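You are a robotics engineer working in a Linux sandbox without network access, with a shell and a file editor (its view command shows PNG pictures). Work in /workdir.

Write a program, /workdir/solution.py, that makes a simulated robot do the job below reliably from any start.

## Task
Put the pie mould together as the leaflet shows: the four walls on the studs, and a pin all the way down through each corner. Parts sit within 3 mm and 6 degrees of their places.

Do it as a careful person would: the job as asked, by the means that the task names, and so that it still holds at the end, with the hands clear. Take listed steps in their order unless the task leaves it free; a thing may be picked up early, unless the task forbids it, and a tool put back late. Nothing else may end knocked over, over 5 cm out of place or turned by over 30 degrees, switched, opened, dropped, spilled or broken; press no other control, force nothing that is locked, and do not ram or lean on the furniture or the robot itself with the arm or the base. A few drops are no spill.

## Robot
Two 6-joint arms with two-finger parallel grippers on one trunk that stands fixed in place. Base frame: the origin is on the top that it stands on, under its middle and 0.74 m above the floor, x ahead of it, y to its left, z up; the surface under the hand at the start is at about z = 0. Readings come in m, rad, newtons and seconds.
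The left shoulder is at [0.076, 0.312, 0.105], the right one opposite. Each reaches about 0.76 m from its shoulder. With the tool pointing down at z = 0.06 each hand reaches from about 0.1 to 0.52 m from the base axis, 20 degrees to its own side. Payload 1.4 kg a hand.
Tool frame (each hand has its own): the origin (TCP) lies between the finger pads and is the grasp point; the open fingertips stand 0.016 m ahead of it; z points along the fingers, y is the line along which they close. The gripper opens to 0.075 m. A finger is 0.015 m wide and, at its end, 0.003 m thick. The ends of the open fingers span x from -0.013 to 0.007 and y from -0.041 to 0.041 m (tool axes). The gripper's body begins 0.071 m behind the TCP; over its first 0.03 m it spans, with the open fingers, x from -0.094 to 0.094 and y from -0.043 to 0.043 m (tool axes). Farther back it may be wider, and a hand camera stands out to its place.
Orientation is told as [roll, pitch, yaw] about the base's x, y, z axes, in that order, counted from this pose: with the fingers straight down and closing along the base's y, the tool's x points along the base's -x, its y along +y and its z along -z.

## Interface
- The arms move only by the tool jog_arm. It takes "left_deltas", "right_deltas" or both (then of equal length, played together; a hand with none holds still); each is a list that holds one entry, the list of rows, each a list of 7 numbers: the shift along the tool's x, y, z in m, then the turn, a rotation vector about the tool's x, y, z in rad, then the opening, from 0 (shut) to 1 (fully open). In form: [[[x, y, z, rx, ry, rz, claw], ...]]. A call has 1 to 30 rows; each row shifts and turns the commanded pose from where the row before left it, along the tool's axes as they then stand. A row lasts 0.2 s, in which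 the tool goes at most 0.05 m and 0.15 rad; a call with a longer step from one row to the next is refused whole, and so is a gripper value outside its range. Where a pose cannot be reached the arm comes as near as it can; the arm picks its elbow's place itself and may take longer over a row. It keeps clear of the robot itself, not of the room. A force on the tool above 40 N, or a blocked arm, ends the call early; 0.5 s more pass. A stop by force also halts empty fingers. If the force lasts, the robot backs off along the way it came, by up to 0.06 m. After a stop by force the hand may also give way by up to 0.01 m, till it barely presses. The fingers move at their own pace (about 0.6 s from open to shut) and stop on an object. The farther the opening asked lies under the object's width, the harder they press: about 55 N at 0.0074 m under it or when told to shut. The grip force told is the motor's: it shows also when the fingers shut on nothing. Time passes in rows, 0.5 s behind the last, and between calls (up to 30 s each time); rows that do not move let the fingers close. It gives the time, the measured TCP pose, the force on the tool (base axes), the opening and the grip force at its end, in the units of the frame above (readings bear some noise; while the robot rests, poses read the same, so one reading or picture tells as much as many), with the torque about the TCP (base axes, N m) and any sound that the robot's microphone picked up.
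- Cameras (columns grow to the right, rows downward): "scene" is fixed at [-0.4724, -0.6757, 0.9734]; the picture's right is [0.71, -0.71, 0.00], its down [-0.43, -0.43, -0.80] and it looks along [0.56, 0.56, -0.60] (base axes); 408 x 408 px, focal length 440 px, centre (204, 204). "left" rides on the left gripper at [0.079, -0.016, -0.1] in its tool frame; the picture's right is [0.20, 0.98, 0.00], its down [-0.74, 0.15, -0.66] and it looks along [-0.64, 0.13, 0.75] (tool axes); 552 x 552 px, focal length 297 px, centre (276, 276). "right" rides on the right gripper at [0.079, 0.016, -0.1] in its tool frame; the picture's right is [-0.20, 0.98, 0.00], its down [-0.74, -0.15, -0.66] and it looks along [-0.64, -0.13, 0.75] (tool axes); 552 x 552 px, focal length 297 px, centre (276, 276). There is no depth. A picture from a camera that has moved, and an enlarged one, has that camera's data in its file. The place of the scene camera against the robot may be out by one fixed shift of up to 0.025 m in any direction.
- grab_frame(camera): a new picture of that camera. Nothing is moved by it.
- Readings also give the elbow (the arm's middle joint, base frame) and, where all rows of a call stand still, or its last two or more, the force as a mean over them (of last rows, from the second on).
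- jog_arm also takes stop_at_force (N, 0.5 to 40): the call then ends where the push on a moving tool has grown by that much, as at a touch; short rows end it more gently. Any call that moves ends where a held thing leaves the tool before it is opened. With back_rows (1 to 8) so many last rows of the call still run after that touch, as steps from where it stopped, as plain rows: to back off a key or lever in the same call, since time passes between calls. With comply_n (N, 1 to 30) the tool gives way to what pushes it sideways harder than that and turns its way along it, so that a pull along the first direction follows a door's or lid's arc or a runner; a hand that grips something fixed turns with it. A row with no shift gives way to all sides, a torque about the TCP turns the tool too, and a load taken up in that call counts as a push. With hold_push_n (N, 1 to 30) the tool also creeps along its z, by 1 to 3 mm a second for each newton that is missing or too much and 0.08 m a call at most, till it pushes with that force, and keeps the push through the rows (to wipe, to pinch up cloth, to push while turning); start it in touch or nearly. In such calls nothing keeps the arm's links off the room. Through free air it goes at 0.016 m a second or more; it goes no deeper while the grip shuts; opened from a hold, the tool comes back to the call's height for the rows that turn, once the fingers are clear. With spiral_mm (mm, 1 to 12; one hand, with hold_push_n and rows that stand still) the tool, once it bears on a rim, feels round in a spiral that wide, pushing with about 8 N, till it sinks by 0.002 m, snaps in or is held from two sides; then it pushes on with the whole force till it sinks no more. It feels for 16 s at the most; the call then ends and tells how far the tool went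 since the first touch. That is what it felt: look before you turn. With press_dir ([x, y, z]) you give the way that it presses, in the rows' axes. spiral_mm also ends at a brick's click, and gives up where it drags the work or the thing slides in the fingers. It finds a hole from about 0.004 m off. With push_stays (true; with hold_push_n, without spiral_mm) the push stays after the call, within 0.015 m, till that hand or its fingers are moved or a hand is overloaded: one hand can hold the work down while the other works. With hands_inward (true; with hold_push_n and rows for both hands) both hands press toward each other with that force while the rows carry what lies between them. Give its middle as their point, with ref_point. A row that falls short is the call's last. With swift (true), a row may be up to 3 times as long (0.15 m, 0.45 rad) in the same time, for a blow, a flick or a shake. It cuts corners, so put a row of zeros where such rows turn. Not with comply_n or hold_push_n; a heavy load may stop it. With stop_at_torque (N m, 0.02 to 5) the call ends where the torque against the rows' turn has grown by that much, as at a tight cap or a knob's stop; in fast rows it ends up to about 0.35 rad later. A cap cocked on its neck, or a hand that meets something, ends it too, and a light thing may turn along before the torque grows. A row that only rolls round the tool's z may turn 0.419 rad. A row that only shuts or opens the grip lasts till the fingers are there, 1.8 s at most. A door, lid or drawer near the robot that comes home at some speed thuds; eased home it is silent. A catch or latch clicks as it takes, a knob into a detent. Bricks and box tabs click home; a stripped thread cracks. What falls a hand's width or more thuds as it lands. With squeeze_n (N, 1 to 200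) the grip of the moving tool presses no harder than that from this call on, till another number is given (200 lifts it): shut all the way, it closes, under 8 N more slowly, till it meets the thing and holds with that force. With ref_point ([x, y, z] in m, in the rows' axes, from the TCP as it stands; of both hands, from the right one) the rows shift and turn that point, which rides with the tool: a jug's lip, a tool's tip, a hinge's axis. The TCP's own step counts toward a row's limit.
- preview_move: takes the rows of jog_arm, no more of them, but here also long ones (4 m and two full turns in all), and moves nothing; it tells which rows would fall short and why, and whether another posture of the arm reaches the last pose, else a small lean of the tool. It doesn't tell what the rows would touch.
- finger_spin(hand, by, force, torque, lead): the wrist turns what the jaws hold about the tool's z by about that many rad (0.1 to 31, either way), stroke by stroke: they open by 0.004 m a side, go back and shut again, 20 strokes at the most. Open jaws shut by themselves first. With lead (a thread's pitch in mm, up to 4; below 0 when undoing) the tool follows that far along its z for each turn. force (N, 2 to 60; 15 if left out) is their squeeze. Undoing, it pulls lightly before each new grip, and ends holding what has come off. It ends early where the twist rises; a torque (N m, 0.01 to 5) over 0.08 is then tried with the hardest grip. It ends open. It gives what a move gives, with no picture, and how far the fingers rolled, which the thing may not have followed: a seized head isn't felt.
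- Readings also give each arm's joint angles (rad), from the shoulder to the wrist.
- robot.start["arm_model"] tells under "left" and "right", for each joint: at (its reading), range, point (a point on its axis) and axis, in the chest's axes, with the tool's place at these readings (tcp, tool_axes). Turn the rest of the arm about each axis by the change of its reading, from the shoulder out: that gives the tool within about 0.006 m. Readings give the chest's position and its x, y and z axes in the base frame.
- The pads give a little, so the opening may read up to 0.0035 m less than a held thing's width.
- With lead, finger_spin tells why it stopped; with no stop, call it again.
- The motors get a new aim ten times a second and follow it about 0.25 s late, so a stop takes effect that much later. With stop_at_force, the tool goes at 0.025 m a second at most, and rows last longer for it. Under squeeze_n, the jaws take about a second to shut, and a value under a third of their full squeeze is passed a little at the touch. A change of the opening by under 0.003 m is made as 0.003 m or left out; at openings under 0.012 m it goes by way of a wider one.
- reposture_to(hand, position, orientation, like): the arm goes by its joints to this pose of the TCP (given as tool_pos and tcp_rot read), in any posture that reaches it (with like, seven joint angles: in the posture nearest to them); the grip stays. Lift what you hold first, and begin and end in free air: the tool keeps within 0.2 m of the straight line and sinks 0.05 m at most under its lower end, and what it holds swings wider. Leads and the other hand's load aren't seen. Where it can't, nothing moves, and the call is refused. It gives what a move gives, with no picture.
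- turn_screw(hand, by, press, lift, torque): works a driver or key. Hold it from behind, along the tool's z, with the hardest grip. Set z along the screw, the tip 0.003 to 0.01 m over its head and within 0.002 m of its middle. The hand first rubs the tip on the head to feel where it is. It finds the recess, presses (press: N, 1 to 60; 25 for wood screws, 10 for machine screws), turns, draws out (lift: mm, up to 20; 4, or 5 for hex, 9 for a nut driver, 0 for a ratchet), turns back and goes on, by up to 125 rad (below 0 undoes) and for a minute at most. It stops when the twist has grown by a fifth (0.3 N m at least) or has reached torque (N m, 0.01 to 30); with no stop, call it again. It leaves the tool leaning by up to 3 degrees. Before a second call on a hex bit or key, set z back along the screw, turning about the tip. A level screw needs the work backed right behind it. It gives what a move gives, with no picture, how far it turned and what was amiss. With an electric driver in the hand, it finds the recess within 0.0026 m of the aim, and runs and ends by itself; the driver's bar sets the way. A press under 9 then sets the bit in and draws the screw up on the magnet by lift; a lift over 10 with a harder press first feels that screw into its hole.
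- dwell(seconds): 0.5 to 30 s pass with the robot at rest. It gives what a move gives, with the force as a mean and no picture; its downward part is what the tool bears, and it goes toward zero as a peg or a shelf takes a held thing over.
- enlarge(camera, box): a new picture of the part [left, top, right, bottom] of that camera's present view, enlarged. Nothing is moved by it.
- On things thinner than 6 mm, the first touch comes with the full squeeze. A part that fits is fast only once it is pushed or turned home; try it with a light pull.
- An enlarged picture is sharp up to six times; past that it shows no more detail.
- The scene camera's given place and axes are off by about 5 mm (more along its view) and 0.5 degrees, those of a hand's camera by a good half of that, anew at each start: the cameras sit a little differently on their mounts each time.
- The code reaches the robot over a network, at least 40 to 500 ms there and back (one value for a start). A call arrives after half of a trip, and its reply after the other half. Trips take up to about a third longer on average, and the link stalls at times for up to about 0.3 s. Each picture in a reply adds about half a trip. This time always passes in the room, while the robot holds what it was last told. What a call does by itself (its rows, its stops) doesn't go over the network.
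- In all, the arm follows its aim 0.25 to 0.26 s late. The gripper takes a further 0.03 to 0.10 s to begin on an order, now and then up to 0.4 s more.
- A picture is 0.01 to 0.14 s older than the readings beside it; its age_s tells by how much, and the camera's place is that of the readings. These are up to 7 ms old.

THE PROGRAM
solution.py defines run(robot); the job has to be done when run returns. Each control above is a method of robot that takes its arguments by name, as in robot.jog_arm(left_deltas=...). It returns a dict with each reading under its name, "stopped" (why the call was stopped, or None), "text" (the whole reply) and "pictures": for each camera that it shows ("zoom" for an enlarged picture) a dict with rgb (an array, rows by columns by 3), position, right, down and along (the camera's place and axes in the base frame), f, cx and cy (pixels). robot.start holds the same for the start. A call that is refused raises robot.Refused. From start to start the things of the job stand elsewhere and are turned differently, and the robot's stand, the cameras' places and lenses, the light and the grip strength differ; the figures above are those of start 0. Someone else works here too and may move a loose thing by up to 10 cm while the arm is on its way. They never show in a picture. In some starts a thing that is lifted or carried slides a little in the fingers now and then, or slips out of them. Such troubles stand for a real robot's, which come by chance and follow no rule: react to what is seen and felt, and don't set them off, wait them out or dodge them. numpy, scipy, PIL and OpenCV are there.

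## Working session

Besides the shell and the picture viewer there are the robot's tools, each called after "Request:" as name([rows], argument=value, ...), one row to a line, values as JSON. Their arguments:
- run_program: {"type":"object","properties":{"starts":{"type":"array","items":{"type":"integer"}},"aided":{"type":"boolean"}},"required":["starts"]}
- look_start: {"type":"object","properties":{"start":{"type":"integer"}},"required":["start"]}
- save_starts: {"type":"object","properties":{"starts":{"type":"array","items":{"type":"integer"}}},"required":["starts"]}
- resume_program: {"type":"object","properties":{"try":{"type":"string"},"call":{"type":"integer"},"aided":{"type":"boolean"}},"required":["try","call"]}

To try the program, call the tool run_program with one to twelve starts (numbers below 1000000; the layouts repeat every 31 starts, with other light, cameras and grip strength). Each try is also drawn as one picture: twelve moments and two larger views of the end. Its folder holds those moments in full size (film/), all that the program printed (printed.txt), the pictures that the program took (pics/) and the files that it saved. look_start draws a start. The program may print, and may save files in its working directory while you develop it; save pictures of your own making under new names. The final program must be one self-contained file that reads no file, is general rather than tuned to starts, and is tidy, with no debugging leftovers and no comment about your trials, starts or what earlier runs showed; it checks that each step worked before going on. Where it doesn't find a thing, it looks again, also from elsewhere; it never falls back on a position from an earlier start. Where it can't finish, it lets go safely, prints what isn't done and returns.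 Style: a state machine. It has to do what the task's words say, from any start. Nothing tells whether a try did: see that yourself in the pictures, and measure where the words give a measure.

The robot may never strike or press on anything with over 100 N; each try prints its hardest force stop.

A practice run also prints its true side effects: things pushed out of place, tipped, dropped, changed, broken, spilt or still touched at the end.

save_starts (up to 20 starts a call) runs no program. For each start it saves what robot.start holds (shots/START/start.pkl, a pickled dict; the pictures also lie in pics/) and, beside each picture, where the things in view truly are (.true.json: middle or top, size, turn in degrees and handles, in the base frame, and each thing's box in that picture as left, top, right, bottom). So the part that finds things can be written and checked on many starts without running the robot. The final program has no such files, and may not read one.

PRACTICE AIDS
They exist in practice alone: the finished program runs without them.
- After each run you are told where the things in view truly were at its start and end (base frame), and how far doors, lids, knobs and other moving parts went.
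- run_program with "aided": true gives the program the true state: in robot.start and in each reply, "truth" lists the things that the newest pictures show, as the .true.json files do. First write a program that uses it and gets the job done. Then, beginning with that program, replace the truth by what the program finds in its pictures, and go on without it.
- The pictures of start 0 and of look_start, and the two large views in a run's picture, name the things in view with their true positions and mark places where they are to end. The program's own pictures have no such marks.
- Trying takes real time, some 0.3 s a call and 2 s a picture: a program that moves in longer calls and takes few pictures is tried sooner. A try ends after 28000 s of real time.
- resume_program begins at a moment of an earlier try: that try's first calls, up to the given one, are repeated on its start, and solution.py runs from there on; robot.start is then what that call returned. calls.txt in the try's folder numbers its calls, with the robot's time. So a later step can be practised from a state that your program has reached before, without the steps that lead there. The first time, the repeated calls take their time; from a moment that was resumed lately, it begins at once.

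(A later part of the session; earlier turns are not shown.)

View /workdir/tmp/a.png

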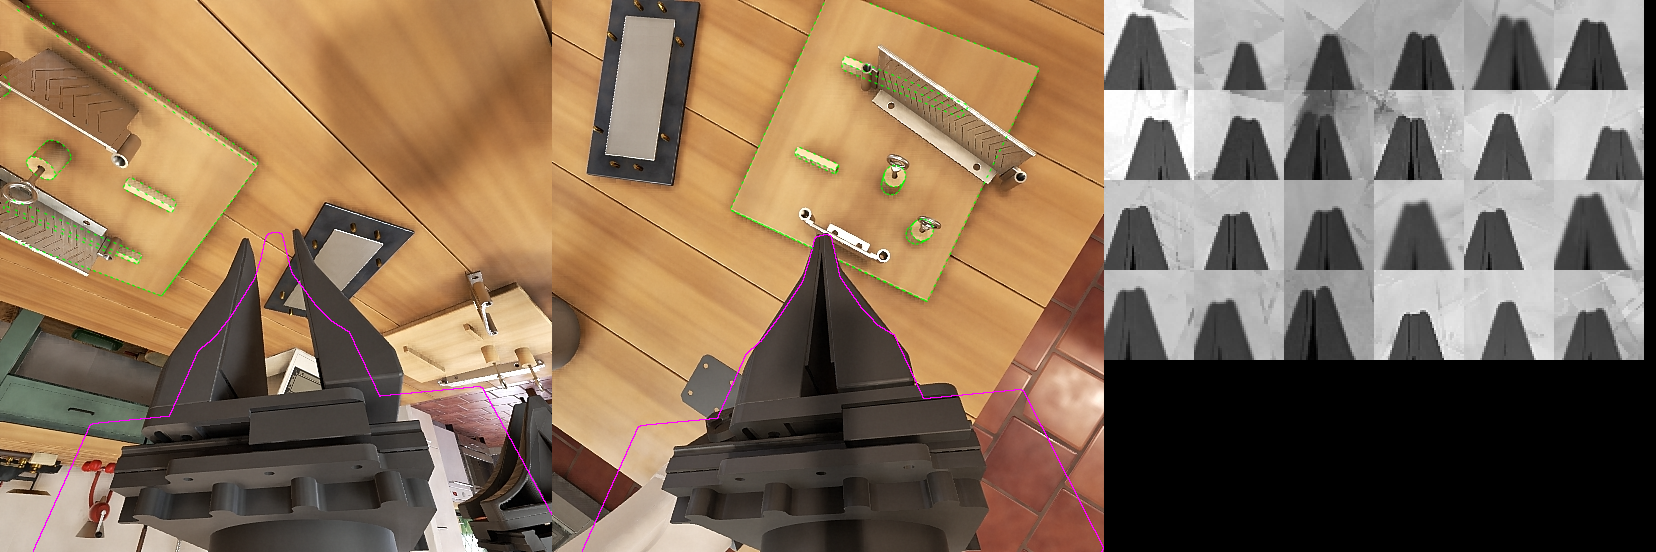

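```bash
cd /workdir; ls; wc -l src/* dev/*; cat src/a_geom.py src/b_shapes.py
```

```text
dev
pics
runs
shots
solution.py
src
start0
tmp
tools_mont.py
  180 src/a_geom.py
  143 src/b_shapes.py
  181 src/c_vision.py
  137 src/d_filter.py
  138 src/e_rig.py
   19 dev/bundle.py
   21 dev/bundle0.py
   19 dev/cal1.py
    8 dev/cal2.py
   12 dev/cal3.py
   51 dev/cal4.py
   21 dev/cover.py
   12 dev/floor0.py
   14 dev/hand1.py
   37 dev/kin0.py
   28 dev/lib.py
   23 dev/p2.py
   25 dev/p3.py
   49 dev/p4.py
   18 dev/p5.py
   13 dev/p6.py
   87 dev/plib.py
   50 dev/probe_lib.py
    9 dev/rec.py
   16 dev/t1.py
   30 dev/t2.py
   28 dev/t3.py
   20 dev/t4.py
   39 dev/t5.py
   34 dev/t6.py
  159 dev/vis0.py
   20 dev/wall1.py
   18 dev/wall2.py
 1659 total
"""Put the pie mould together: the long walls, the short walls, then a pin through each corner.

The hand cameras find the parts by matching outline models to the edges in their pictures. One
Kalman filter keeps the parts' poses together with the arms' joint errors and the cameras' mounts,
so every look also corrects the arms. A planner picks the hand, the grip and a clear way. The state
machine at the end of the file does the job and checks each step by eye. Units: m and rad, but part
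drawings are in mm.
"""
from dataclasses import dataclass
from itertools import combinations, product

import cv2
import numpy as np
from scipy.spatial.transform import Rotation

MM, DEG = 1e-3, np.pi / 180
X, Y, Z = range(3)


# ------------------------------------------------------------------ poses (4 x 4, may be stacked)

def shift(x=0.0, y=0.0, z=0.0):
    T = np.zeros(np.broadcast(x, y, z).shape + (4, 4)) + np.eye(4)
    T[..., X, 3], T[..., Y, 3], T[..., Z, 3] = x, y, z
    return T


def turn(axis, angle):
    i, j = (axis + 1) % 3, (axis + 2) % 3
    T = np.zeros(np.shape(angle) + (4, 4)) + np.eye(4)
    T[..., i, i] = T[..., j, j] = np.cos(angle)
    T[..., j, i], T[..., i, j] = np.sin(angle), -np.sin(angle)
    return T


def pose(rotation, position):
    T = shift(*position)
    T[:3, :3] = rotation.as_matrix()
    return T


def from_twist(twist):
    return pose(Rotation.from_rotvec(twist[3:]), twist[:3])


def to_twist(T):
    return np.r_[T[:3, 3], Rotation.from_matrix(T[:3, :3]).as_rotvec()]


def inv(T):
    return np.linalg.inv(T)


def norm(v):
    return np.linalg.norm(v, axis=-1)


def apply(T, points):
    return points @ np.swapaxes(T[..., :3, :3], -1, -2) + T[..., None, :3, 3]


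def adjoint(T):
    R = T[:3, :3]
    return np.block([[R, np.cross(T[:3, 3], R.T).T], [np.zeros((3, 3)), R]])


def heading(T):
    return np.arctan2(T[Y, X], T[X, X])


def spread(mm, degrees):
    """Covariance of a twist from its standard deviations (one number or three each)."""
    return np.diag(np.r_[np.full(3, MM) * mm, np.full(3, DEG) * degrees] ** 2)


# ------------------------------------------------------------------ the robot's build

SIDES = {'left': 1, 'right': -1}
SHOULDER = (0.06, 0.3, 0.1052)
LINKS = [(Z, (0.02, 0, 0)), (Y, (0, 0, 0.264)), (Y, (-0.06, 0, 0.245)),
         (Y, (0, 0, 0.0741)), (X, (0, 0, 0)), (Z, (0.044, 0, 0.1662))]
JOINT_LOW = np.array([-2.58, -1.535, 0.035, -1.535, -1.535, -2.059])
JOINT_HIGH = np.array([2.58, 2.059, 3.054, 1.535, 1.535, 2.059])
FULL_OPENING = 0.075
TOOL_DOWN = turn(Y, np.pi)
MOUNTS = {'left': from_twist((0.0786, -0.0164, -0.1004, -0.5996, -0.4879, 1.3036)),
          'right': from_twist((0.0786, 0.0162, -0.0992, -0.5151, -0.632, 1.6895))}

# Sections of a finger in the tool frame: z, least x, greatest x, thickness (mm).
FINGER = np.array([(16, -3, 4, 2), (11, -9, 4.5, 2.5), (0, -17, 5, 3.5), (-14, -31, 5, 6),
                   (-32, -52, 6, 13), (-41, -75, 6, 18), (-46, -94, 7, 22), (-66, -94, 7, 26)])
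PALM = np.array([(-94, 8), (-48, 48), (-92, -66)])


def joint_frames(side, q):
    """The frames of the six joints and, last, of the tool."""
    frames = [shift(SHOULDER[X], SHOULDER[Y] * side, SHOULDER[Z])]
    for i, (axis, link) in enumerate(LINKS):
        frames.append(frames[-1] @ turn(axis, q[..., i]) @ shift(*link))
    return frames


def forward(side, q):
    return joint_frames(side, q)[-1]


def inverse(side, T):
    """Joint angles for tool poses; NaN where they are out of reach."""
    upper, fore, wrist = (norm(np.array(LINKS[i][1])) for i in (1, 2, 3))
    crank = np.arctan2(-LINKS[2][1][X], LINKS[2][1][Z])
    w = T[..., :3, 3] - T[..., :3, :3] @ LINKS[5][1] - np.multiply(SHOULDER, (1, side, 1))
    swing = np.arctan2(w[..., Y], w[..., X])
    M = turn(Z, -swing) @ T
    pitch = np.arctan2(M[..., X, Z], M[..., Z, Z]) % (2 * np.pi)
    out = norm(w[..., :2]) - LINKS[0][1][X] - wrist * np.sin(pitch)
    up = w[..., Z] - wrist * np.cos(pitch)
    cosine = (out ** 2 + up ** 2 - upper ** 2 - fore ** 2) / (2 * upper * fore)
    bend = np.arccos(np.where(abs(cosine) < 1, cosine, np.nan))
    lean = np.arctan2(out, up) - np.arctan2(fore * np.sin(bend), upper + fore * np.cos(bend))
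    return np.stack([swing, lean, bend + crank, pitch - lean - bend - crank,
                     -np.arcsin(np.clip(M[..., Y, Z], -1, 1)),
                     np.arctan2(M[..., Y, X], M[..., Y, Y])], -1)


def joint_room(q):
    """How far the nearest joint is from its limit; below 0 where there is no such posture."""
    room = np.minimum(q - JOINT_LOW, JOINT_HIGH - q)
    room[..., 2] -= 0.45
    return np.nan_to_num(room.min(-1), nan=-1.0)


def finger_balls(opening):
    """Balls (x, y, z, radius) that fill the two fingers, in the tool frame."""
    balls = []
    for z in (15, 11, 6, 0, -7, -14, -22, -31, -40, -52):
        low, high, thick = (np.interp(-z, -FINGER[:, 0], FINGER[:, i]) for i in (1, 2, 3))
        count = max(2, int((high - low) / (thick + 7)) + 1)
        for x, side in product(np.linspace(low + thick / 2, high - thick / 2, count), (-1, 1)):
            balls.append((x, side * (opening / MM + thick) / 2, z, thick / 2))
    return np.array(balls) * MM


def body_balls(side):
    """Balls that fill the gripper's body and the camera on its stalk, in the tool frame."""
    palm = [(x, y, -79, 15) for x in (-81, -56, -31, -6) for y in (-35, -12, 12, 35)]
    motor = [(-44, 0, z, 33) for z in (-110, -138, -166)] + [(-83, 0, -105, 18)]
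    camera = [(x, -0.2 * side * x, -112, 7) for x in (5, 25, 45, 62)] + [(86, -18 * side, -108, 20)]
    return np.array(palm + motor + camera) * MM


def hand_balls(side, opening):
    return np.vstack([finger_balls(opening), body_balls(side)])


def hand_pieces(opening):
    """Corner points of convex pieces that make up the fingers and the palm."""
    pieces = [np.array(list(product(*PALM))) * MM]
    for side, pair in product((-1, 1), zip(FINGER, FINGER[1:])):
        pieces.append(MM * np.array([(x, side * (opening / MM / 2 + y), z) for z, low, high, thick
                                     in pair for x in (low, high) for y in (0, thick)]))
    return pieces


def carry(T, balls):
    """Balls moved by one or more poses."""
    centres = apply(T, balls[..., :3])
    return np.concatenate([centres, np.broadcast_to(balls[..., 3:], centres.shape[:-1] + (1,))], -1)


UPPER_ARM = np.array([(0, 0, z, 46) for z in range(0, 265, 44)]) * MM
FOREARM = np.array([(-60, 0, z, 36) for z in range(0, 246, 35)]) * MM
WRIST = np.array([(0, y, 0, 38) for y in (-22, 22)] + [(x, 0, 74, 38) for x in (-45, -75)]) * MM


def arm_balls(side, q, hand):
    """Balls that fill the whole arm in postures q, given those of its hand in the tool frame."""
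    frames = joint_frames(side, q)
    links = [carry(frames[i] @ turn(Y, q[..., i]), balls)
             for i, balls in ((1, UPPER_ARM), (2, FOREARM), (3, WRIST))]
    return np.concatenate(links + [carry(frames[-1], hand)], -2)


# ------------------------------------------------------------------ drawings of the things

class Shape:
    """Solids (for hiding and collisions) and points along the edges that a camera may see."""

    def __init__(self, step):
        self.step = step * MM
        self.boxes, self.rods, self._edges = [], [], []

    def edge(self, points, directions, radius=0.0):
        """With a radius, the points lie on a rod's axis and stand for one side of its outline."""
        self._edges.append(np.c_[points * MM, np.broadcast_to(directions, points.shape),
                                 np.full((len(points), 2), (radius * MM, len(self._edges)))])

    def line(self, a, b, radius=0.0):
        a, b = np.array(a, float), np.array(b, float)
        count = max(1, int(norm(b - a) * MM / self.step + 0.37))
        self.edge(a + np.outer((np.arange(count) + 0.5) / count, b - a), (b - a) / norm(b - a), radius)

    def circle(self, centre, axis, size, count=14, radius=0.0):
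        rim = turn(axis, np.arange(count) * 2 * np.pi / count + 0.1)[:, :3]
        self.edge(centre + size * rim[..., (axis + 1) % 3], rim[..., (axis + 2) % 3], radius)

    def box(self, *spans, edges=True):
        spans = np.sort(np.array(spans, float))
        self.boxes.append(spans.T * MM)
        for a, b in combinations(np.array(list(product(*spans))), 2):
            if edges and (a != b).sum() == 1 and norm(b - a) > 3.3:
                self.line(a, b)

    def rod(self, centre, axis, span, radius, ends=(0, 1), count=14):
        tips = np.array([centre, centre], float)
        tips[:, axis] = span
        self.rods.append((axis, tips * MM, radius * MM))
        self.line(*tips, radius)
        self.line(*tips, -radius)
        for end in ends:
            self.circle(tips[end], axis, radius, count)

    def finish(self):
        """Drop the edges that lie inside or flush with a solid, and derive the collision data."""
        rows = np.vstack(self._edges)
        points, along = rows[:, :3], rows[:, 3:6]
        across = np.roll(along, 1, 1), np.roll(along, 2, 1)
        filled = sum(self.holds(points + 2e-4 * (i * across[0] + j * across[1])).astype(int)
                     for i, j in product((-1, 1), repeat=2))
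        rows = rows[(rows[:, 6] != 0) | (abs(along).max(1) < 1 - 1e-9) | (filled % 2 == 1)]
        self.points, self.along, self.radius = rows[:, :3], rows[:, 3:6], rows[:, 6]
        self.group = rows[:, 7].astype(int)
        self.bounds = np.array(self.boxes + [tips + np.outer((-r, r), np.arange(3) != axis)
                                             for axis, tips, r in self.rods])
        self.extent = np.array([self.bounds[:, 0].min(0), self.bounds[:, 1].max(0)])
        self.corners = np.array(list(product(*self.extent.T)))
        self.balls = np.c_[self.points, abs(self.radius)][::2]
        return self

    def holds(self, points):
        inside = np.zeros(len(points), bool)
        for low, high in self.boxes:
            inside |= ((points > low) & (points < high)).all(1)
        for axis, (low, high), radius in self.rods:
            inside |= ((points[:, axis] > low[axis]) & (points[:, axis] < high[axis])
                       & (norm(np.delete(points - low, axis, 1)) < radius))
        return inside

    def outline(self, eye):
        sideways = np.cross(self.along, eye - self.points)
        return self.points + sideways * (self.radius / (norm(sideways) + 1e-12))[:, None]

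    def hides(self, eye, points, skin=1.2e-4):
        """Which of the points the solids hide from the eye."""
        ray = np.where(abs(points - eye) < 1e-9, 1e-9, points - eye)
        hidden = np.zeros(len(points), bool)
        for low, high in self.boxes:
            a, b = (low + skin - eye) / ray, (high - skin - eye) / ray
            enter, leave = np.minimum(a, b).max(1), np.maximum(a, b).min(1)
            hidden |= (enter < leave) & (enter < 1) & (leave > 0)
        for axis, (low, high), radius in self.rods:
            flat, off = np.delete(ray, axis, 1), np.delete(eye - low, axis)
            square, mixed = (flat ** 2).sum(1), flat @ off
            root = np.sqrt(np.maximum(mixed ** 2 - square * (off @ off - (radius - skin) ** 2), 0))
            a, b = (np.array([[low[axis] + skin], [high[axis] - skin]]) - eye[axis]) / ray[:, axis]
            enter = np.maximum((-mixed - root) / square, np.minimum(a, b))
            leave = np.minimum((-mixed + root) / square, np.maximum(a, b))
            hidden |= (enter < leave) & (enter < 1) & (leave > 0)
        return hidden

    def distance(self, points, solids=slice(None)):
        bounds = self.bounds[solids]
        beyond = np.maximum(bounds[:, 0] - points[:, None], points[:, None] - bounds[:, 1])
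        return (norm(np.maximum(beyond, 0)) + np.minimum(beyond.max(-1), 0)).min(1)


QUADRANTS = list(product((-1, 1), repeat=2))
PLATE_TOP, STUD_TOP, BOARD_TOP, POST_TOP = 6.5, 17.0, 12.0, 42.0
WALL_TOP, FLANGE_WIDTH, HOLE_OUT, KNUCKLE_OUT = 62.3, 17.6, 9.7, 6.1
CORNER = (98.5, 43.0)
PIN_TIP, PIN_COLLAR = -67.0, -15.0


def floor_shape():
    shape = Shape(5)
    shape.box((-117, 117), (-59.8, 59.8), (0, PLATE_TOP))
    shape.box((-89.8, 89.8), (-33.9, 33.9), (PLATE_TOP, 9.5))
    for (i, j), (x, y) in product(QUADRANTS, ((60.3, 46.5), (102.2, 16.1))):
        shape.rod((i * x, j * y, 0), Z, (PLATE_TOP, STUD_TOP - 2.5), 2.7, ends=())
        shape.circle((i * x, j * y, STUD_TOP), Z, 2.0, 8)
    return shape.finish()


def wall_shape(length, flange, hole, knuckle, knuckle_span, step):
    """x runs along the wall, y outward to the flange, z up from its foot; lengths are halves."""
    shape = Shape(step)
    shape.box((-length, length), (-1, 1), (0, WALL_TOP - 1.6))
    shape.box((-flange, flange), (0, FLANGE_WIDTH), (0, 3))
    shape.rod((0, 0.8, WALL_TOP - 1.6), X, (1 - length, length - 1), 1.65, ends=())
    for i in (-1, 1):
        for z in (0, 3):
            shape.circle((i * hole, HOLE_OUT, z), Z, 3.85)
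        shape.rod((i * knuckle, KNUCKLE_OUT, 0), Z, knuckle_span, 6, count=18)
        shape.circle((i * knuckle, KNUCKLE_OUT, knuckle_span[1]), Z, 4.3)
        shape.box((i * (knuckle - 11.6), i * (knuckle - 4)), (-1, 3.4), knuckle_span)
    return shape.finish()


def pin_shape():
    """The origin is the ring's middle, z points up the pin and y through the ring."""
    shape = Shape(3)
    shape.rod((0, 0, 0), Z, (PIN_TIP + 3, PIN_COLLAR), 2, ends=())
    shape.rod((0, 0, 0), Z, (PIN_COLLAR, PIN_COLLAR + 3), 5)
    for radius in (-2, 2):
        shape.circle((0, 0, 0), Y, 10, 24, radius)
    for i in (-1, 1):
        shape.box((i * 8.5, i * 11.5), (-1.5, 1.5), (-4, 4), edges=False)
        shape.box((-4, 4), (-1.5, 1.5), (i * 8.5, i * 11.5), edges=False)
    return shape.finish()


FLOOR, PIN = floor_shape(), pin_shape()
LONG_WALL = wall_shape(89.2, 79, 60.3, CORNER[X], (0, 29.6), 4)
SHORT_WALL = wall_shape(34.7, 26.3, 16.1, CORNER[Y], (31, WALL_TOP), 3)
```

```bash
cd /workdir; cat src/c_vision.py src/d_filter.py
```

```text
# ------------------------------------------------------------------ matching outlines to edges

BEARINGS = 12


class Lens:
    """A camera's projection, and the pixels that the robot itself doesn't cover."""

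    def __init__(self, f, centre, size):
        self.f, self.centre, self.size = f, np.array(centre) - 0.5, size
        self.free = np.ones((size, size), np.uint8)

    def pixels(self, points):
        return points[..., :2] / np.maximum(points[..., 2:], 1e-4) * self.f + self.centre

    def shows(self, pixels):
        cell = np.clip(np.round(pixels), 0, self.size - 1).astype(int)
        inside = ((pixels > 2) & (pixels < self.size - 3)).all(-1)
        return inside & (self.free[cell[..., 1], cell[..., 0]] > 0)

    def cover(self, pieces, balls):
        """Mask convex pieces and balls, given in the camera's frame."""
        for piece in pieces:
            if piece[:, Z].min() > 0.01:
                hull = cv2.convexHull(np.round(self.pixels(piece)).astype(np.int32))
                cv2.fillConvexPoly(self.free, hull, 0)
                cv2.polylines(self.free, [hull], True, 0, int(0.016 * self.f) + 1)
        for ball in balls[balls[:, Z] > balls[:, 3]]:
            cv2.circle(self.free, self.pixels(ball[:3]).astype(int).tolist(),
                       int(ball[3] / ball[Z] * self.f), 0, -1)


class View(Lens):
    """A picture, with the edge maps that are made from it."""

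    def __init__(self, picture):
        self.rgb = np.asarray(picture['rgb'], np.uint8)
        super().__init__(picture['f'], (picture['cx'], picture['cy']), len(self.rgb))
        lab = cv2.cvtColor(self.rgb.astype(np.float32) / 255, cv2.COLOR_RGB2Lab)
        self.lab = cv2.GaussianBlur(lab * np.float32([1, 1.3, 1.3]), (0, 0), 0.7)
        self._maps = {}

    def edge_maps(self, reach):
        if reach not in self._maps:
            self._maps = {reach: bearing_maps(self.lab, self.free, reach)}
        return self._maps[reach]


def bearing_maps(lab, free, reach):
    """For each bearing of an edge's normal: how clearly such an edge passes within reach."""
    gx, gy = cv2.Sobel(lab, cv2.CV_32F, 1, 0) / 8, cv2.Sobel(lab, cv2.CV_32F, 0, 1) / 8
    cos2, sin2 = (gx * gx - gy * gy).sum(2), 2 * (gx * gy).sum(2)
    power = np.hypot(cos2, sin2) + 1e-6
    strength, cos2, sin2 = power / (power + 16) * free, cos2 / power, sin2 / power
    maps = []
    for angle in np.arange(BEARINGS, dtype=np.float32) * 2 * np.pi / BEARINGS:
        edges = strength * np.exp(3 * (cos2 * np.cos(angle) + sin2 * np.sin(angle) - 1))
        edges = cv2.dilate(edges, np.ones((2 * int(0.7 * reach) + 1,) * 2, np.uint8))
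        maps.append(cv2.GaussianBlur(edges, (0, 0), 0.7 * reach))
    maps = np.array(maps)
    maps -= 0.7 * maps.mean(0)
    maps[:, [0, -1]] = maps[:, :, [0, -1]] = 0
    return maps


def bearing_of(normals):
    return np.round(np.arctan2(normals[:, Y], normals[:, X]) * BEARINGS / np.pi).astype(int) % BEARINGS


class Outline:
    """The visible edge points of a shape at pose T in a camera's frame."""

    def __init__(self, lens, shape, T, screens=(), clip=True):
        eye = inv(T)[:3, 3]
        own = shape.outline(eye)
        seen = apply(T, own)
        keep = np.flatnonzero((seen[:, Z] > 0.02) & (lens.shows(lens.pixels(seen)) | (not clip)))
        keep = keep[~shape.hides(eye, own[keep])]
        for screen, back in screens:
            keep = keep[~screen.hides(back[:3, 3], apply(back, seen[keep]))]
        own, seen = own[keep], seen[keep]
        self.group, self.pixels, self.scale = shape.group[keep], lens.pixels(seen), lens.f / seen[:, Z]
        slope = np.concatenate([np.tile(np.eye(2), (len(keep), 1, 1)),
                                -seen[:, :2, None] / seen[:, None, 2:]], 2) @ T[:3, :3]
        tangent = np.einsum('nij,nj->ni', slope, shape.along[keep])
        length = norm(tangent) + 1e-9
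        self.normals = np.c_[-tangent[:, 1], tangent[:, 0]] / length[:, None]
        self.weight = np.minimum(1, 1.2 * length)
        self.spacing = shape.step * self.weight * self.scale
        slope = slope * self.scale[:, None, None]
        self.motion = np.concatenate([slope, np.cross(own[:, None], slope)], 2)
        self.pull = np.einsum('ni,nij->nj', self.normals, self.motion)

    def trust(self, found, blur=0.0):
        """Weights of the points' offsets; points on one edge share much of their error."""
        found = found * self.weight
        crowd = np.bincount(self.group, found)[self.group]
        return found / (1 + crowd / 10) / (0.6 + blur ** 2 + (0.4 * MM * self.scale) ** 2)

    def peaks(self, view, reach):
        """Offsets and strengths of the edges that cross each point's normal."""
        steps = np.arange(-reach - 0.5, reach + 0.75, 0.5)
        tangents = self.normals[:, ::-1] * (1, -1)
        profile = 0
        for aside in (-1, 0, 1):
            at = (self.pixels + aside * tangents)[:, None] + steps[:, None] * self.normals[:, None]
            profile = profile + cv2.remap(view.lab, at.astype(np.float32), None, cv2.INTER_LINEAR,
                                          borderMode=cv2.BORDER_REPLICATE)
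        slope = norm(profile[:, 2:] - profile[:, :-2]) / 3
        before, here, after = slope[:, :-2], slope[:, 1:-1], slope[:, 2:]
        top = (here > before) & (here >= after)
        offsets = steps[2:-2] + top * 0.25 * (before - after) / np.minimum(before - 2 * here + after, -1e-6)
        # An edge in the picture belongs to the nearest of the model's parallel edges.
        across = self.normals @ self.pixels.T - (self.normals * self.pixels).sum(1)[:, None]
        along = abs(tangents @ self.pixels.T - (tangents * self.pixels).sum(1)[:, None])
        rival = ((abs(self.normals @ self.normals.T) > 0.97) & (along < 0.6 * self.spacing[:, None])
                 & (abs(across) > 0.3 + 0.12 * along))
        high = np.where(rival & (across > 0), across, 99).min(1)[:, None] / 2
        low = np.where(rival & (across < 0), across, -99).max(1)[:, None] / 2
        clear = np.clip(np.minimum(high, -low) / 1.5, 0.3, 1)
        return offsets, top * here ** 2 / (here ** 2 + 9) * (offsets < high) * (offsets > low), clear


@dataclass
class Fit:
    pose: np.ndarray
    information: np.ndarray
    gradient: np.ndarray
    quality: float = 0.0
    count: float = 0.0


def rough_fit(view, shape, T, cov, screens, rng):
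    """Random search within the covariance for the pose whose outline lies best on edges."""
    for _ in range(2):
        outline = Outline(view, shape, T, screens, clip=False)
        if len(outline.weight) < 8:
            break
        some = slice(None, None, max(1, len(outline.weight) // 130))
        root = np.linalg.cholesky(cov + 1e-14 * np.eye(6))
        motion = (outline.motion[some] @ root).reshape(-1, 6).astype(np.float32)
        wander = np.sqrt(np.median((motion ** 2).sum(1)))
        maps = view.edge_maps(4 if wander > 20 else 2)
        weight, bearing = outline.weight[some], bearing_of(outline.normals[some])
        tries = rng.standard_normal((int(np.clip(150 * wander, 400, 4000)), 6))
        tries[0] = 0
        for step in (0.35, 0.2, 0.1, 0.05, 0):
            at = outline.pixels[some] + (tries.astype(np.float32) @ motion.T).reshape(len(tries), -1, 2)
            at = np.clip(at + 0.5, 0, view.size - 1).astype(np.int32)
            score = maps[bearing, at[..., 1], at[..., 0]] @ weight / weight.sum()
            best = tries[np.argsort(0.003 * (tries ** 2).sum(1) - score)[:16]]
            tries = np.vstack([best, np.repeat(best, 25, 0) + step * rng.standard_normal((400, 6))])
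        T, cov = T @ from_twist(root @ best[0]), cov * (5 / wander) ** 2
        if wander < 10:
            break
    return T


def fine_fit(view, shape, T, expected, cov, screens):
    """Pull the outline onto the edges near it, against the expected pose and its covariance."""
    prior = np.linalg.inv(cov + 1e-14 * np.eye(6))
    for blur in (2.5, 1.6, 1.1, 0.8):
        outline = Outline(view, shape, T, screens)
        if len(outline.weight) < 8:
            return Fit(T, np.zeros((6, 6)), np.zeros(6))
        blur = max(blur, np.sqrt(blur) * 0.3 * MM * np.median(outline.scale))
        offsets, strength, clear = outline.peaks(view, int(3 * blur + 1))
        drawn, step = prior @ to_twist(inv(T) @ expected), np.zeros(6)
        for _ in range(4):
            match = strength * np.exp(-0.5 * ((offsets - (outline.pull @ step)[:, None]) / blur) ** 2)
            total = match.sum(1) + 1e-9
            trust = outline.trust(clear[:, 0] * total / (total + 0.15), blur - 0.8)
            information = (outline.pull.T * trust) @ outline.pull
            gradient = (outline.pull.T * trust) @ ((match * offsets).sum(1) / total)
            step = np.linalg.solve(information + prior, gradient + drawn)
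        T = T @ from_twist(step)
    weight = outline.weight * clear[:, 0]
    return Fit(T, information, gradient - information @ step,
               match.max(1) @ weight / weight.sum(), weight.sum())


# ------------------------------------------------------------------ what is known, and how well

JOINT_OFFSET = np.array([0.7, 0.8, 0.9, 3.0, 2.4, 3.4]) * DEG
JOINT_WANDER = np.array([0.08, 0.12, 0.15, 0.25, 0.2, 0.25]) * DEG


class Body:
    """Something with an uncertain pose relative to its parent (None: the base frame)."""

    def __init__(self, belief, parent, T, cov, shape=None, name=''):
        self.parent, self.local, self.shape, self.name = parent, T, shape, name
        self.block = belief.add(self, cov)

    @property
    def pose(self):
        return self.local if self.parent is None else self.parent.pose @ self.local

    def motion(self, size):
        """How its pose (as a twist in the base frame) depends on the filter's states."""
        J = np.zeros((6, size)) if self.parent is None else self.parent.motion(size)
        J[:, self.block] += adjoint(self.pose)
        return J

    def correct(self, change):
        self.local = self.local @ from_twist(change[self.block])


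class Arm:
    """An arm whose true joint angles are its readings, a fixed offset and a part that wanders."""

    def __init__(self, belief, name, q):
        self.name, self.side, self.q, self.belief = name, SIDES[name], q, belief
        self.offset, self.wander = np.zeros(6), np.zeros(6)
        self.block = belief.add(self, np.diag(np.r_[JOINT_OFFSET, JOINT_WANDER] ** 2))
        self.stand = Body(belief, None, shift(z=-2 * MM) @ turn(Y, -0.5 * DEG),
                          spread((11, 6, 3), (0.45, 0.55, 0.01)))
        self.camera = Body(belief, self, MOUNTS[name], spread(3, 0.35))
        self.opening, self.load = FULL_OPENING, None

    @property
    def error(self):
        return self.offset + self.wander

    @property
    def pose(self):
        return self.pose_at(self.q)

    def pose_at(self, q):
        return self.stand.pose @ forward(self.side, q + self.error)

    def solve(self, T):
        """The joint readings at which the tool truly stands at T."""
        return inverse(self.side, inv(self.stand.pose) @ T) - self.error

    def hand(self):
        """Balls of the hand and what it holds, in the tool frame."""
        balls = hand_balls(self.side, self.opening)
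        if self.load is None:
            return balls
        return np.vstack([balls, carry(self.load.local, self.load.shape.balls)])

    def balls(self, q, hand):
        return carry(self.stand.pose, arm_balls(self.side, q + self.error, hand))

    def motion(self, size):
        frames = joint_frames(self.side, self.q + self.error)
        screws = [adjoint(self.stand.pose @ frame)[:, 3 + axis] for frame, (axis, _) in zip(frames, LINKS)]
        J = self.stand.motion(size)
        J[:, self.block] = np.tile(np.transpose(screws), 2)
        return J

    def correct(self, change):
        self.offset = self.offset + change[self.block][:6]
        self.wander = self.wander + change[self.block][6:]

    def moved_to(self, q):
        kept = np.exp(-norm(q - self.q) / 1.5 - 0.003)
        self.q, self.wander = q, kept * self.wander
        self.belief.fade(self.block[6:], kept, np.diag(JOINT_WANDER ** 2) * (1 - kept ** 2))


class Belief:
    """Kalman filter over the errors of all arms and bodies."""

    def __init__(self):
        self.members, self.cov = [], np.zeros((0, 0))

    def add(self, member, cov):
        block = len(self.cov) + np.arange(len(cov))
        self.members.append(member)
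        self.cov = np.pad(self.cov, (0, len(cov)))
        self.fade(block, 0, cov)
        return block

    def fade(self, block, kept, cov):
        self.cov[block] *= kept
        self.cov[:, block] *= kept
        self.cov[np.ix_(block, block)] += cov

    def put(self, body, parent, T, cov):
        body.parent, body.local = parent, T
        self.fade(body.block, 0, cov)

    def loosen(self, body, cov):
        self.fade(body.block, 1, cov)

    def relate(self, a, b):
        """b's pose in a's frame, and how its twist depends on the states."""
        size = len(self.cov)
        return inv(a.pose) @ b.pose, adjoint(inv(b.pose)) @ (b.motion(size) - a.motion(size))

    def doubt(self, a, b):
        G = self.relate(a, b)[1]
        return G @ self.cov @ G.T

    def fuse(self, a, b, fit):
        """Take in a measurement of b's pose in a's frame."""
        damping = np.linalg.inv(np.eye(6) + fit.information @ spread(0.12, 0.08))
        information, gradient = damping @ fit.information, damping @ fit.gradient
        change = np.zeros(len(self.cov))
        for _ in range(3):
            T, G = self.relate(a, b)
            miss = to_twist(inv(fit.pose) @ T) - G @ change
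            step = self.gain(G, information) @ (gradient - information @ miss) - change
            change += step
            for member in self.members:
                member.correct(step)
        self.learn(G, information)

    def gain(self, G, information):
        return self.cov @ G.T @ np.linalg.inv(np.eye(6) + information @ G @ self.cov @ G.T)

    def learn(self, G, information):
        cov = self.cov - self.gain(G, information) @ information @ G @ self.cov
        self.cov = (cov + cov.T) / 2
```

```bash
cd /workdir; cat src/e_rig.py dev/lib.py dev/rec.py dev/p6.py dev/t6.py
```

```text
# ------------------------------------------------------------------ driving the robot

JOINT_STICTION = np.array([2.5, 4.0, 7.0, 5.0, 2.0, 2.5]) * 1e-3


class Setback(Exception):
    """A step didn't go as planned."""


def between(A, B, share):
    step = to_twist(inv(A) @ B)
    return A @ from_twist(step * share)


def size_of(T):
    """How far and by what angle a motion goes."""
    twist = to_twist(T)
    return norm(twist[:3]), norm(twist[3:])


def read_tool(reply, name):
    rotation = Rotation.from_euler('xyz', reply[name + '_tcp_rot'])
    return pose(rotation, reply[name + '_tool_pos']) @ TOOL_DOWN


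def read_camera(picture):
    axes = np.transpose([picture['right'], picture['down'], picture['along']])
    return pose(Rotation.from_matrix(axes), picture['position'])


class Rig:
    """Turns joint paths into rows, and keeps the arms' readings up to date."""

    def __init__(self, robot, belief):
        self.robot, self.arms = robot, []
        self.aim, self.claw, self.width, self.skew = {}, {}, {}, {}
        for name, side in SIDES.items():
            tool = read_tool(robot.start, name)
            arm = Arm(belief, name, inverse(side, tool))
            self.arms.append(arm)
            self.aim[arm], self.claw[arm], self.width[arm] = tool, 1.0, FULL_OPENING
            # A camera's given place is off from the tool's readings by a fixed shift and turn.
            given, meant = read_camera(robot.start['pictures'][name]), tool @ MOUNTS[name]
            self.skew[arm] = meant[:3, :3] @ given[:3, :3].T, meant[:3, 3] - given[:3, 3]

    def other(self, arm):
        return self.arms[1 - self.arms.index(arm)]

    def aimed(self, arm):
        return inverse(arm.side, self.aim[arm])

    def _rows(self, arm, postures, pace):
        """Tool poses, one for each row, that pass through the postures."""
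        poses, q = [], self.aimed(arm)
        for goal in postures:
            for count in range(1, 500):
                stretch = forward(arm.side, np.linspace(q, goal, count + 1))
                sizes = np.array([size_of(step) for step in inv(stretch[:-1]) @ stretch[1:]])
                if (sizes < np.multiply(pace, (0.048, 0.145))).all():
                    break
            poses, q = poses + list(stretch[1:]), goal
        return poses

    def play(self, paths, pace=1.0, **options):
        """Move arms together through lists of postures. Returns why it stopped, if it did."""
        poses = {arm: self._rows(arm, path, pace) for arm, path in paths.items()}
        length = max(map(len, poses.values()))
        for first in range(0, length, 30):
            deltas = {}
            for arm, own in poses.items():
                rows = []
                for i in range(first, min(first + 30, length)):
                    target = own[min(i, len(own) - 1)]
                    rows.append([*to_twist(inv(self.aim[arm]) @ target).tolist(), self.claw[arm]])
                    self.aim[arm] = target
                deltas[arm.name + '_deltas'] = [rows]
            reply = self.robot.jog_arm(**deltas, **options)
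            self._take_in(reply)
            trouble = reply['stopped'] or next((key for key in reply if 'reach' in key), None)
            if trouble:
                for arm in paths:
                    self.aim[arm] = read_tool(reply, arm.name)
                return trouble
        return None

    def _take_in(self, reply):
        for arm in self.arms:
            arm.moved_to(inverse(arm.side, read_tool(reply, arm.name)))
            self.width[arm] = reply[arm.name + '_grip_width']
            arm.opening = max(self.width[arm], 0 if arm.load is None else 3 * MM)

    def line(self, arm, T, step=0.01):
        """Postures along the straight way from the aim to the true tool pose T."""
        start = arm.pose_at(self.aimed(arm))
        far, angle = size_of(inv(start) @ T)
        count = int(max(far / step, angle / (6 * step))) + 1
        postures = arm.solve(np.array([between(start, T, (i + 1) / count) for i in range(count)]))
        if joint_room(postures).min() < -0.005:
            raise Setback(f'the {arm.name} arm cannot reach that far')
        return postures

    def glide(self, arm, T, step=0.01, **options):
        """Go straight to T, leading each joint by what its friction would leave it behind."""
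        postures = self.line(arm, T, step)
        lead = JOINT_STICTION * np.tanh((postures[-1] - arm.q) / 0.003)
        return self.play({arm: [*(postures + lead), postures[-1] + lead, postures[-1]]}, **options)

    def miss(self, arm, T, points):
        """How far points that ride with the tool are from where they would be with it at T."""
        return apply(arm.pose, points) - apply(T, points)

    def settle(self, arm, T, points, tolerance):
        """Glide to T again and again until the readings agree."""
        for _ in range(4):
            if norm(self.miss(arm, T, points) * (1, 1, 0.6)).max() < tolerance:
                break
            self.glide(arm, T)
            self.aim[arm] = between(self.aim[arm], forward(arm.side, arm.q), 0.35)

    def set_opening(self, arm, opening):
        """The fingers go there with the arm's next move."""
        self.claw[arm] = float(np.clip(opening / FULL_OPENING, 0, 1))

    def grip(self, arm, opening, **options):
        self.set_opening(arm, opening)
        self.play({arm: [self.aimed(arm)] * 2}, **options)

    def picture(self, arm, box=None):
        if box is None:
            picture = self.robot.grab_frame(camera=arm.name)['pictures'][arm.name]
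        else:
            picture = self.robot.enlarge(camera=arm.name, box=box)['pictures']['zoom']
        camera, (skew, offset) = read_camera(picture), self.skew[arm]
        camera[:3, :3], camera[:3, 3] = skew @ camera[:3, :3], camera[:3, 3] + offset
        arm.moved_to(inverse(arm.side, camera @ inv(MOUNTS[arm.name])))
        return View(picture)
import sys,pickle,glob,time,json
sys.path.insert(0,'/workdir');from tools_mont import mont
for _f in sorted(glob.glob('/workdir/src/[a-y]_*.py')): exec(compile(open(_f).read(),_f,'exec'))
cv2.setNumThreads(1);np.set_printoptions(precision=4,suppress=True,linewidth=200)
def picpose(p): return pose(Rotation.from_matrix(np.c_[p['right'],p['down'],p['along']]),p['position'])
def readpose(r,h): return pose(Rotation.from_euler('xyz',r[h+'_tcp_rot']),r[h+'_tool_pos'])@TOOL_DOWN
def draw(v,items,scale=1,mask=True):
    im=v.rgb[...,::-1].copy()
    if mask: im[(v.free>0)&(cv2.erode(v.free,np.ones((3,3),np.uint8))==0)]=(255,0,255)
    im=cv2.resize(im,None,fx=scale,fy=scale,interpolation=cv2.INTER_CUBIC)
    for it in items:
        sh,T,col=it[:3];o=Outline(v,sh,T,it[3] if len(it)>3 else ())
        for a,b in zip((o.pixels+.5)*scale-.5,o.normals):
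            t=np.array([b[1],-b[0]])*1.2;cv2.line(im,tuple(((a-t)*16).astype(int).tolist()),tuple(((a+t)*16).astype(int).tolist()),col,1,cv2.LINE_AA,4)
    return im
class Replay:
    class Refused(Exception):pass
    def __init__(s,path): s.log=pickle.load(open(path,'rb'));s.start=s.log[0][2];s.i=1
    def __getattr__(s,name):
        def call(**kw):
            n,k,r=s.log[s.i];assert n==name,(n,name,s.i);s.i+=1;return r
        return call
def truths(log):
    out=[]
    for n,k,r in log:
        for t in r.get('truth') or []:
            if 'mould' in t['name'] and not any(u['name']==t['name'] and norm(np.array(u['centre'])-t['centre'])<.02 for u in out):out.append(t)
    return out

import pickle
class Recorder:
    def __init__(s,robot): s.r=robot;s.start=robot.start;s.Refused=robot.Refused;s.log=[('start',{},robot.start)]
    def __getattr__(s,name):
        def call(**kw):
            r=getattr(s.r,name)(**kw);s.log.append((name,kw,r));return r
        return call
    def save(s): pickle.dump(s.log,open('rec.pkl','wb'))
SURVEY = np.array([(-0.8, -0.25, 1.75, 1.45, 0.0, 0.0), (-0.03, -0.22, 1.63, 1.4, 0.76, -1.82), (0.79, -0.56, 2.08, 1.47, 0.76, -1.83),
                   (0.95, -0.2, 1.76, 1.49, 0.61, -1.37), (0.01, -0.29, 1.7, 1.48, -0.69, 1.58),
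                   (-0.31, -0.06, 1.67, 1.46, -0.69, 1.86), (-0.92, -0.36, 1.52, 1.47, -0.32, 1.81)])
def run(robot):
    robot=Recorder(robot);rig=Rig(robot,Belief())
    try:
        rig.play({a:[a.q-[0,0.3,0,0,0,0]] for a in rig.arms})
        for a in rig.arms:rig.set_opening(a,0.)
        for q in SURVEY:
            rig.play({a:[q*[a.side,1,1,1,a.side,a.side]] for a in rig.arms},squeeze_n=10)
            for a in rig.arms:
                q0=a.q;rig.picture(a)
    finally: robot.save()
exec(open('/workdir/dev/lib.py').read());exec(open('dev/bundle.py').read())
def board(p,side):
    s=Shape(8);s.box((-p['a'],p['a']),(-p['b'],p['b']),(0,12))
    s.box((p['x1']-p['w'],p['x1']+p['w']),(side*(p['y1']-p['l1']),side*(p['y1']+p['l1'])),(12,p['h']))
    s.box((p['x2']-p['w'],p['x2']+p['w']),(side*(p['y2']-p['l2']),side*(p['y2']+p['l2'])),(12,p['h']))
    for x,y in((p['px'],p['py']),(p['qx'],p['qy'])):s.rod((x,y*side,0),Z,(12,p['pt']),p['pr'])
    return s.finish()
BP=dict(a=145,b=130,x1=69,y1=0,l1=76,w=4,h=20,x2=-52,y2=-55,l2=26,px=-40,py=35,qx=-80,qy=85,pt=42,pr=10)
def leaf(p):
    s=Shape(12);s.box((0,3),(-p['w'],p['w']),(0,p['L']));return s.finish()
rng=np.random.default_rng(0);obs={1:[],-1:[]};tips={1:[],-1:[]};keep={}
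for s in range(12):
    R=Replay(f'runs/009_start{s}/rec.pkl');B=Belief();rig=Rig(R,B);tr={t['name']:t for t in truths(R.log)};t=tr['mould floor']
    F=Body(B,None,shift(*t['centre'][:2])@turn(Z,t['yaw']*DEG),spread((.3,.3,.3),(.05,.05,.3)),FLOOR);V=[];dq=[]
    while R.i<len(R.log):
        if R.log[R.i][0]=='jog_arm':rig._take_in(R.jog_arm());continue
        a=rig.arms[R.log[R.i][1]['camera']=='right'];p0=a.pose;v=rig.picture(a);dq.append(to_twist(inv(p0)@a.pose));v.cover([apply(inv(a.camera.local),p) for p in hand_pieces(0)],np.zeros((0,4)));V.append((a,a.q,v))
        T=B.relate(a.camera,F)[0];cov=B.doubt(a.camera,F)
        if len(Outline(v,FLOOR,T).weight)<100:continue
        f=fine_fit(v,FLOOR,rough_fit(v,FLOOR,T,cov,(),rng),T,cov,())
        if f.quality>.5:B.fuse(a.camera,F,f)
    if s<2:print(np.mean(dq,0)*1000,np.std(dq,0)*1000)
    for a in rig.arms:a.wander*=0
    keep[s]=[(a.pose_at(q)@a.camera.local,v.rgb,v.free) for a,q,v in V]
    for side,name in((1,'pale mould parts board'),(-1,'dark mould parts board')):
        t=tr[name];Tb=shift(*t['centre'][:2])@turn(Z,t['yaw']*DEG+np.pi/2);sh=board(BP,side)
        for a,q,v in V:
            T=inv(a.pose_at(q)@a.camera.local)@Tb
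            if a.side==side and len(Outline(v,sh,T).weight)>170 and s<6:obs[side].append([v,rough_fit(v,sh,T,spread(4,.7),(),rng)])
    for a in rig.arms:
        g=np.median([v.rgb[220:265,255:300,0] for b,q,v in V if b is a],0);tips[a.side].append(g)
pickle.dump(keep,open('tmp/t6.pkl','wb'))
for side in(1,-1):print(len(obs[side]));p=bundle(lambda p:board(p,side),BP,[k for k in BP if k!='a'],obs[side],8,2.)
mont([draw(v,[(board(p,-1),T,(0,255,0))]) for v,T in obs[-1][:2]]+[np.vstack([np.hstack([cv2.cvtColor(cv2.resize(g.astype(np.uint8),None,fx=2,fy=2,interpolation=0),cv2.COLOR_GRAY2BGR) for g in tips[k][i:i+6]]) for k in(1,-1) for i in(0,6)])],3,'tmp/a.png')
```

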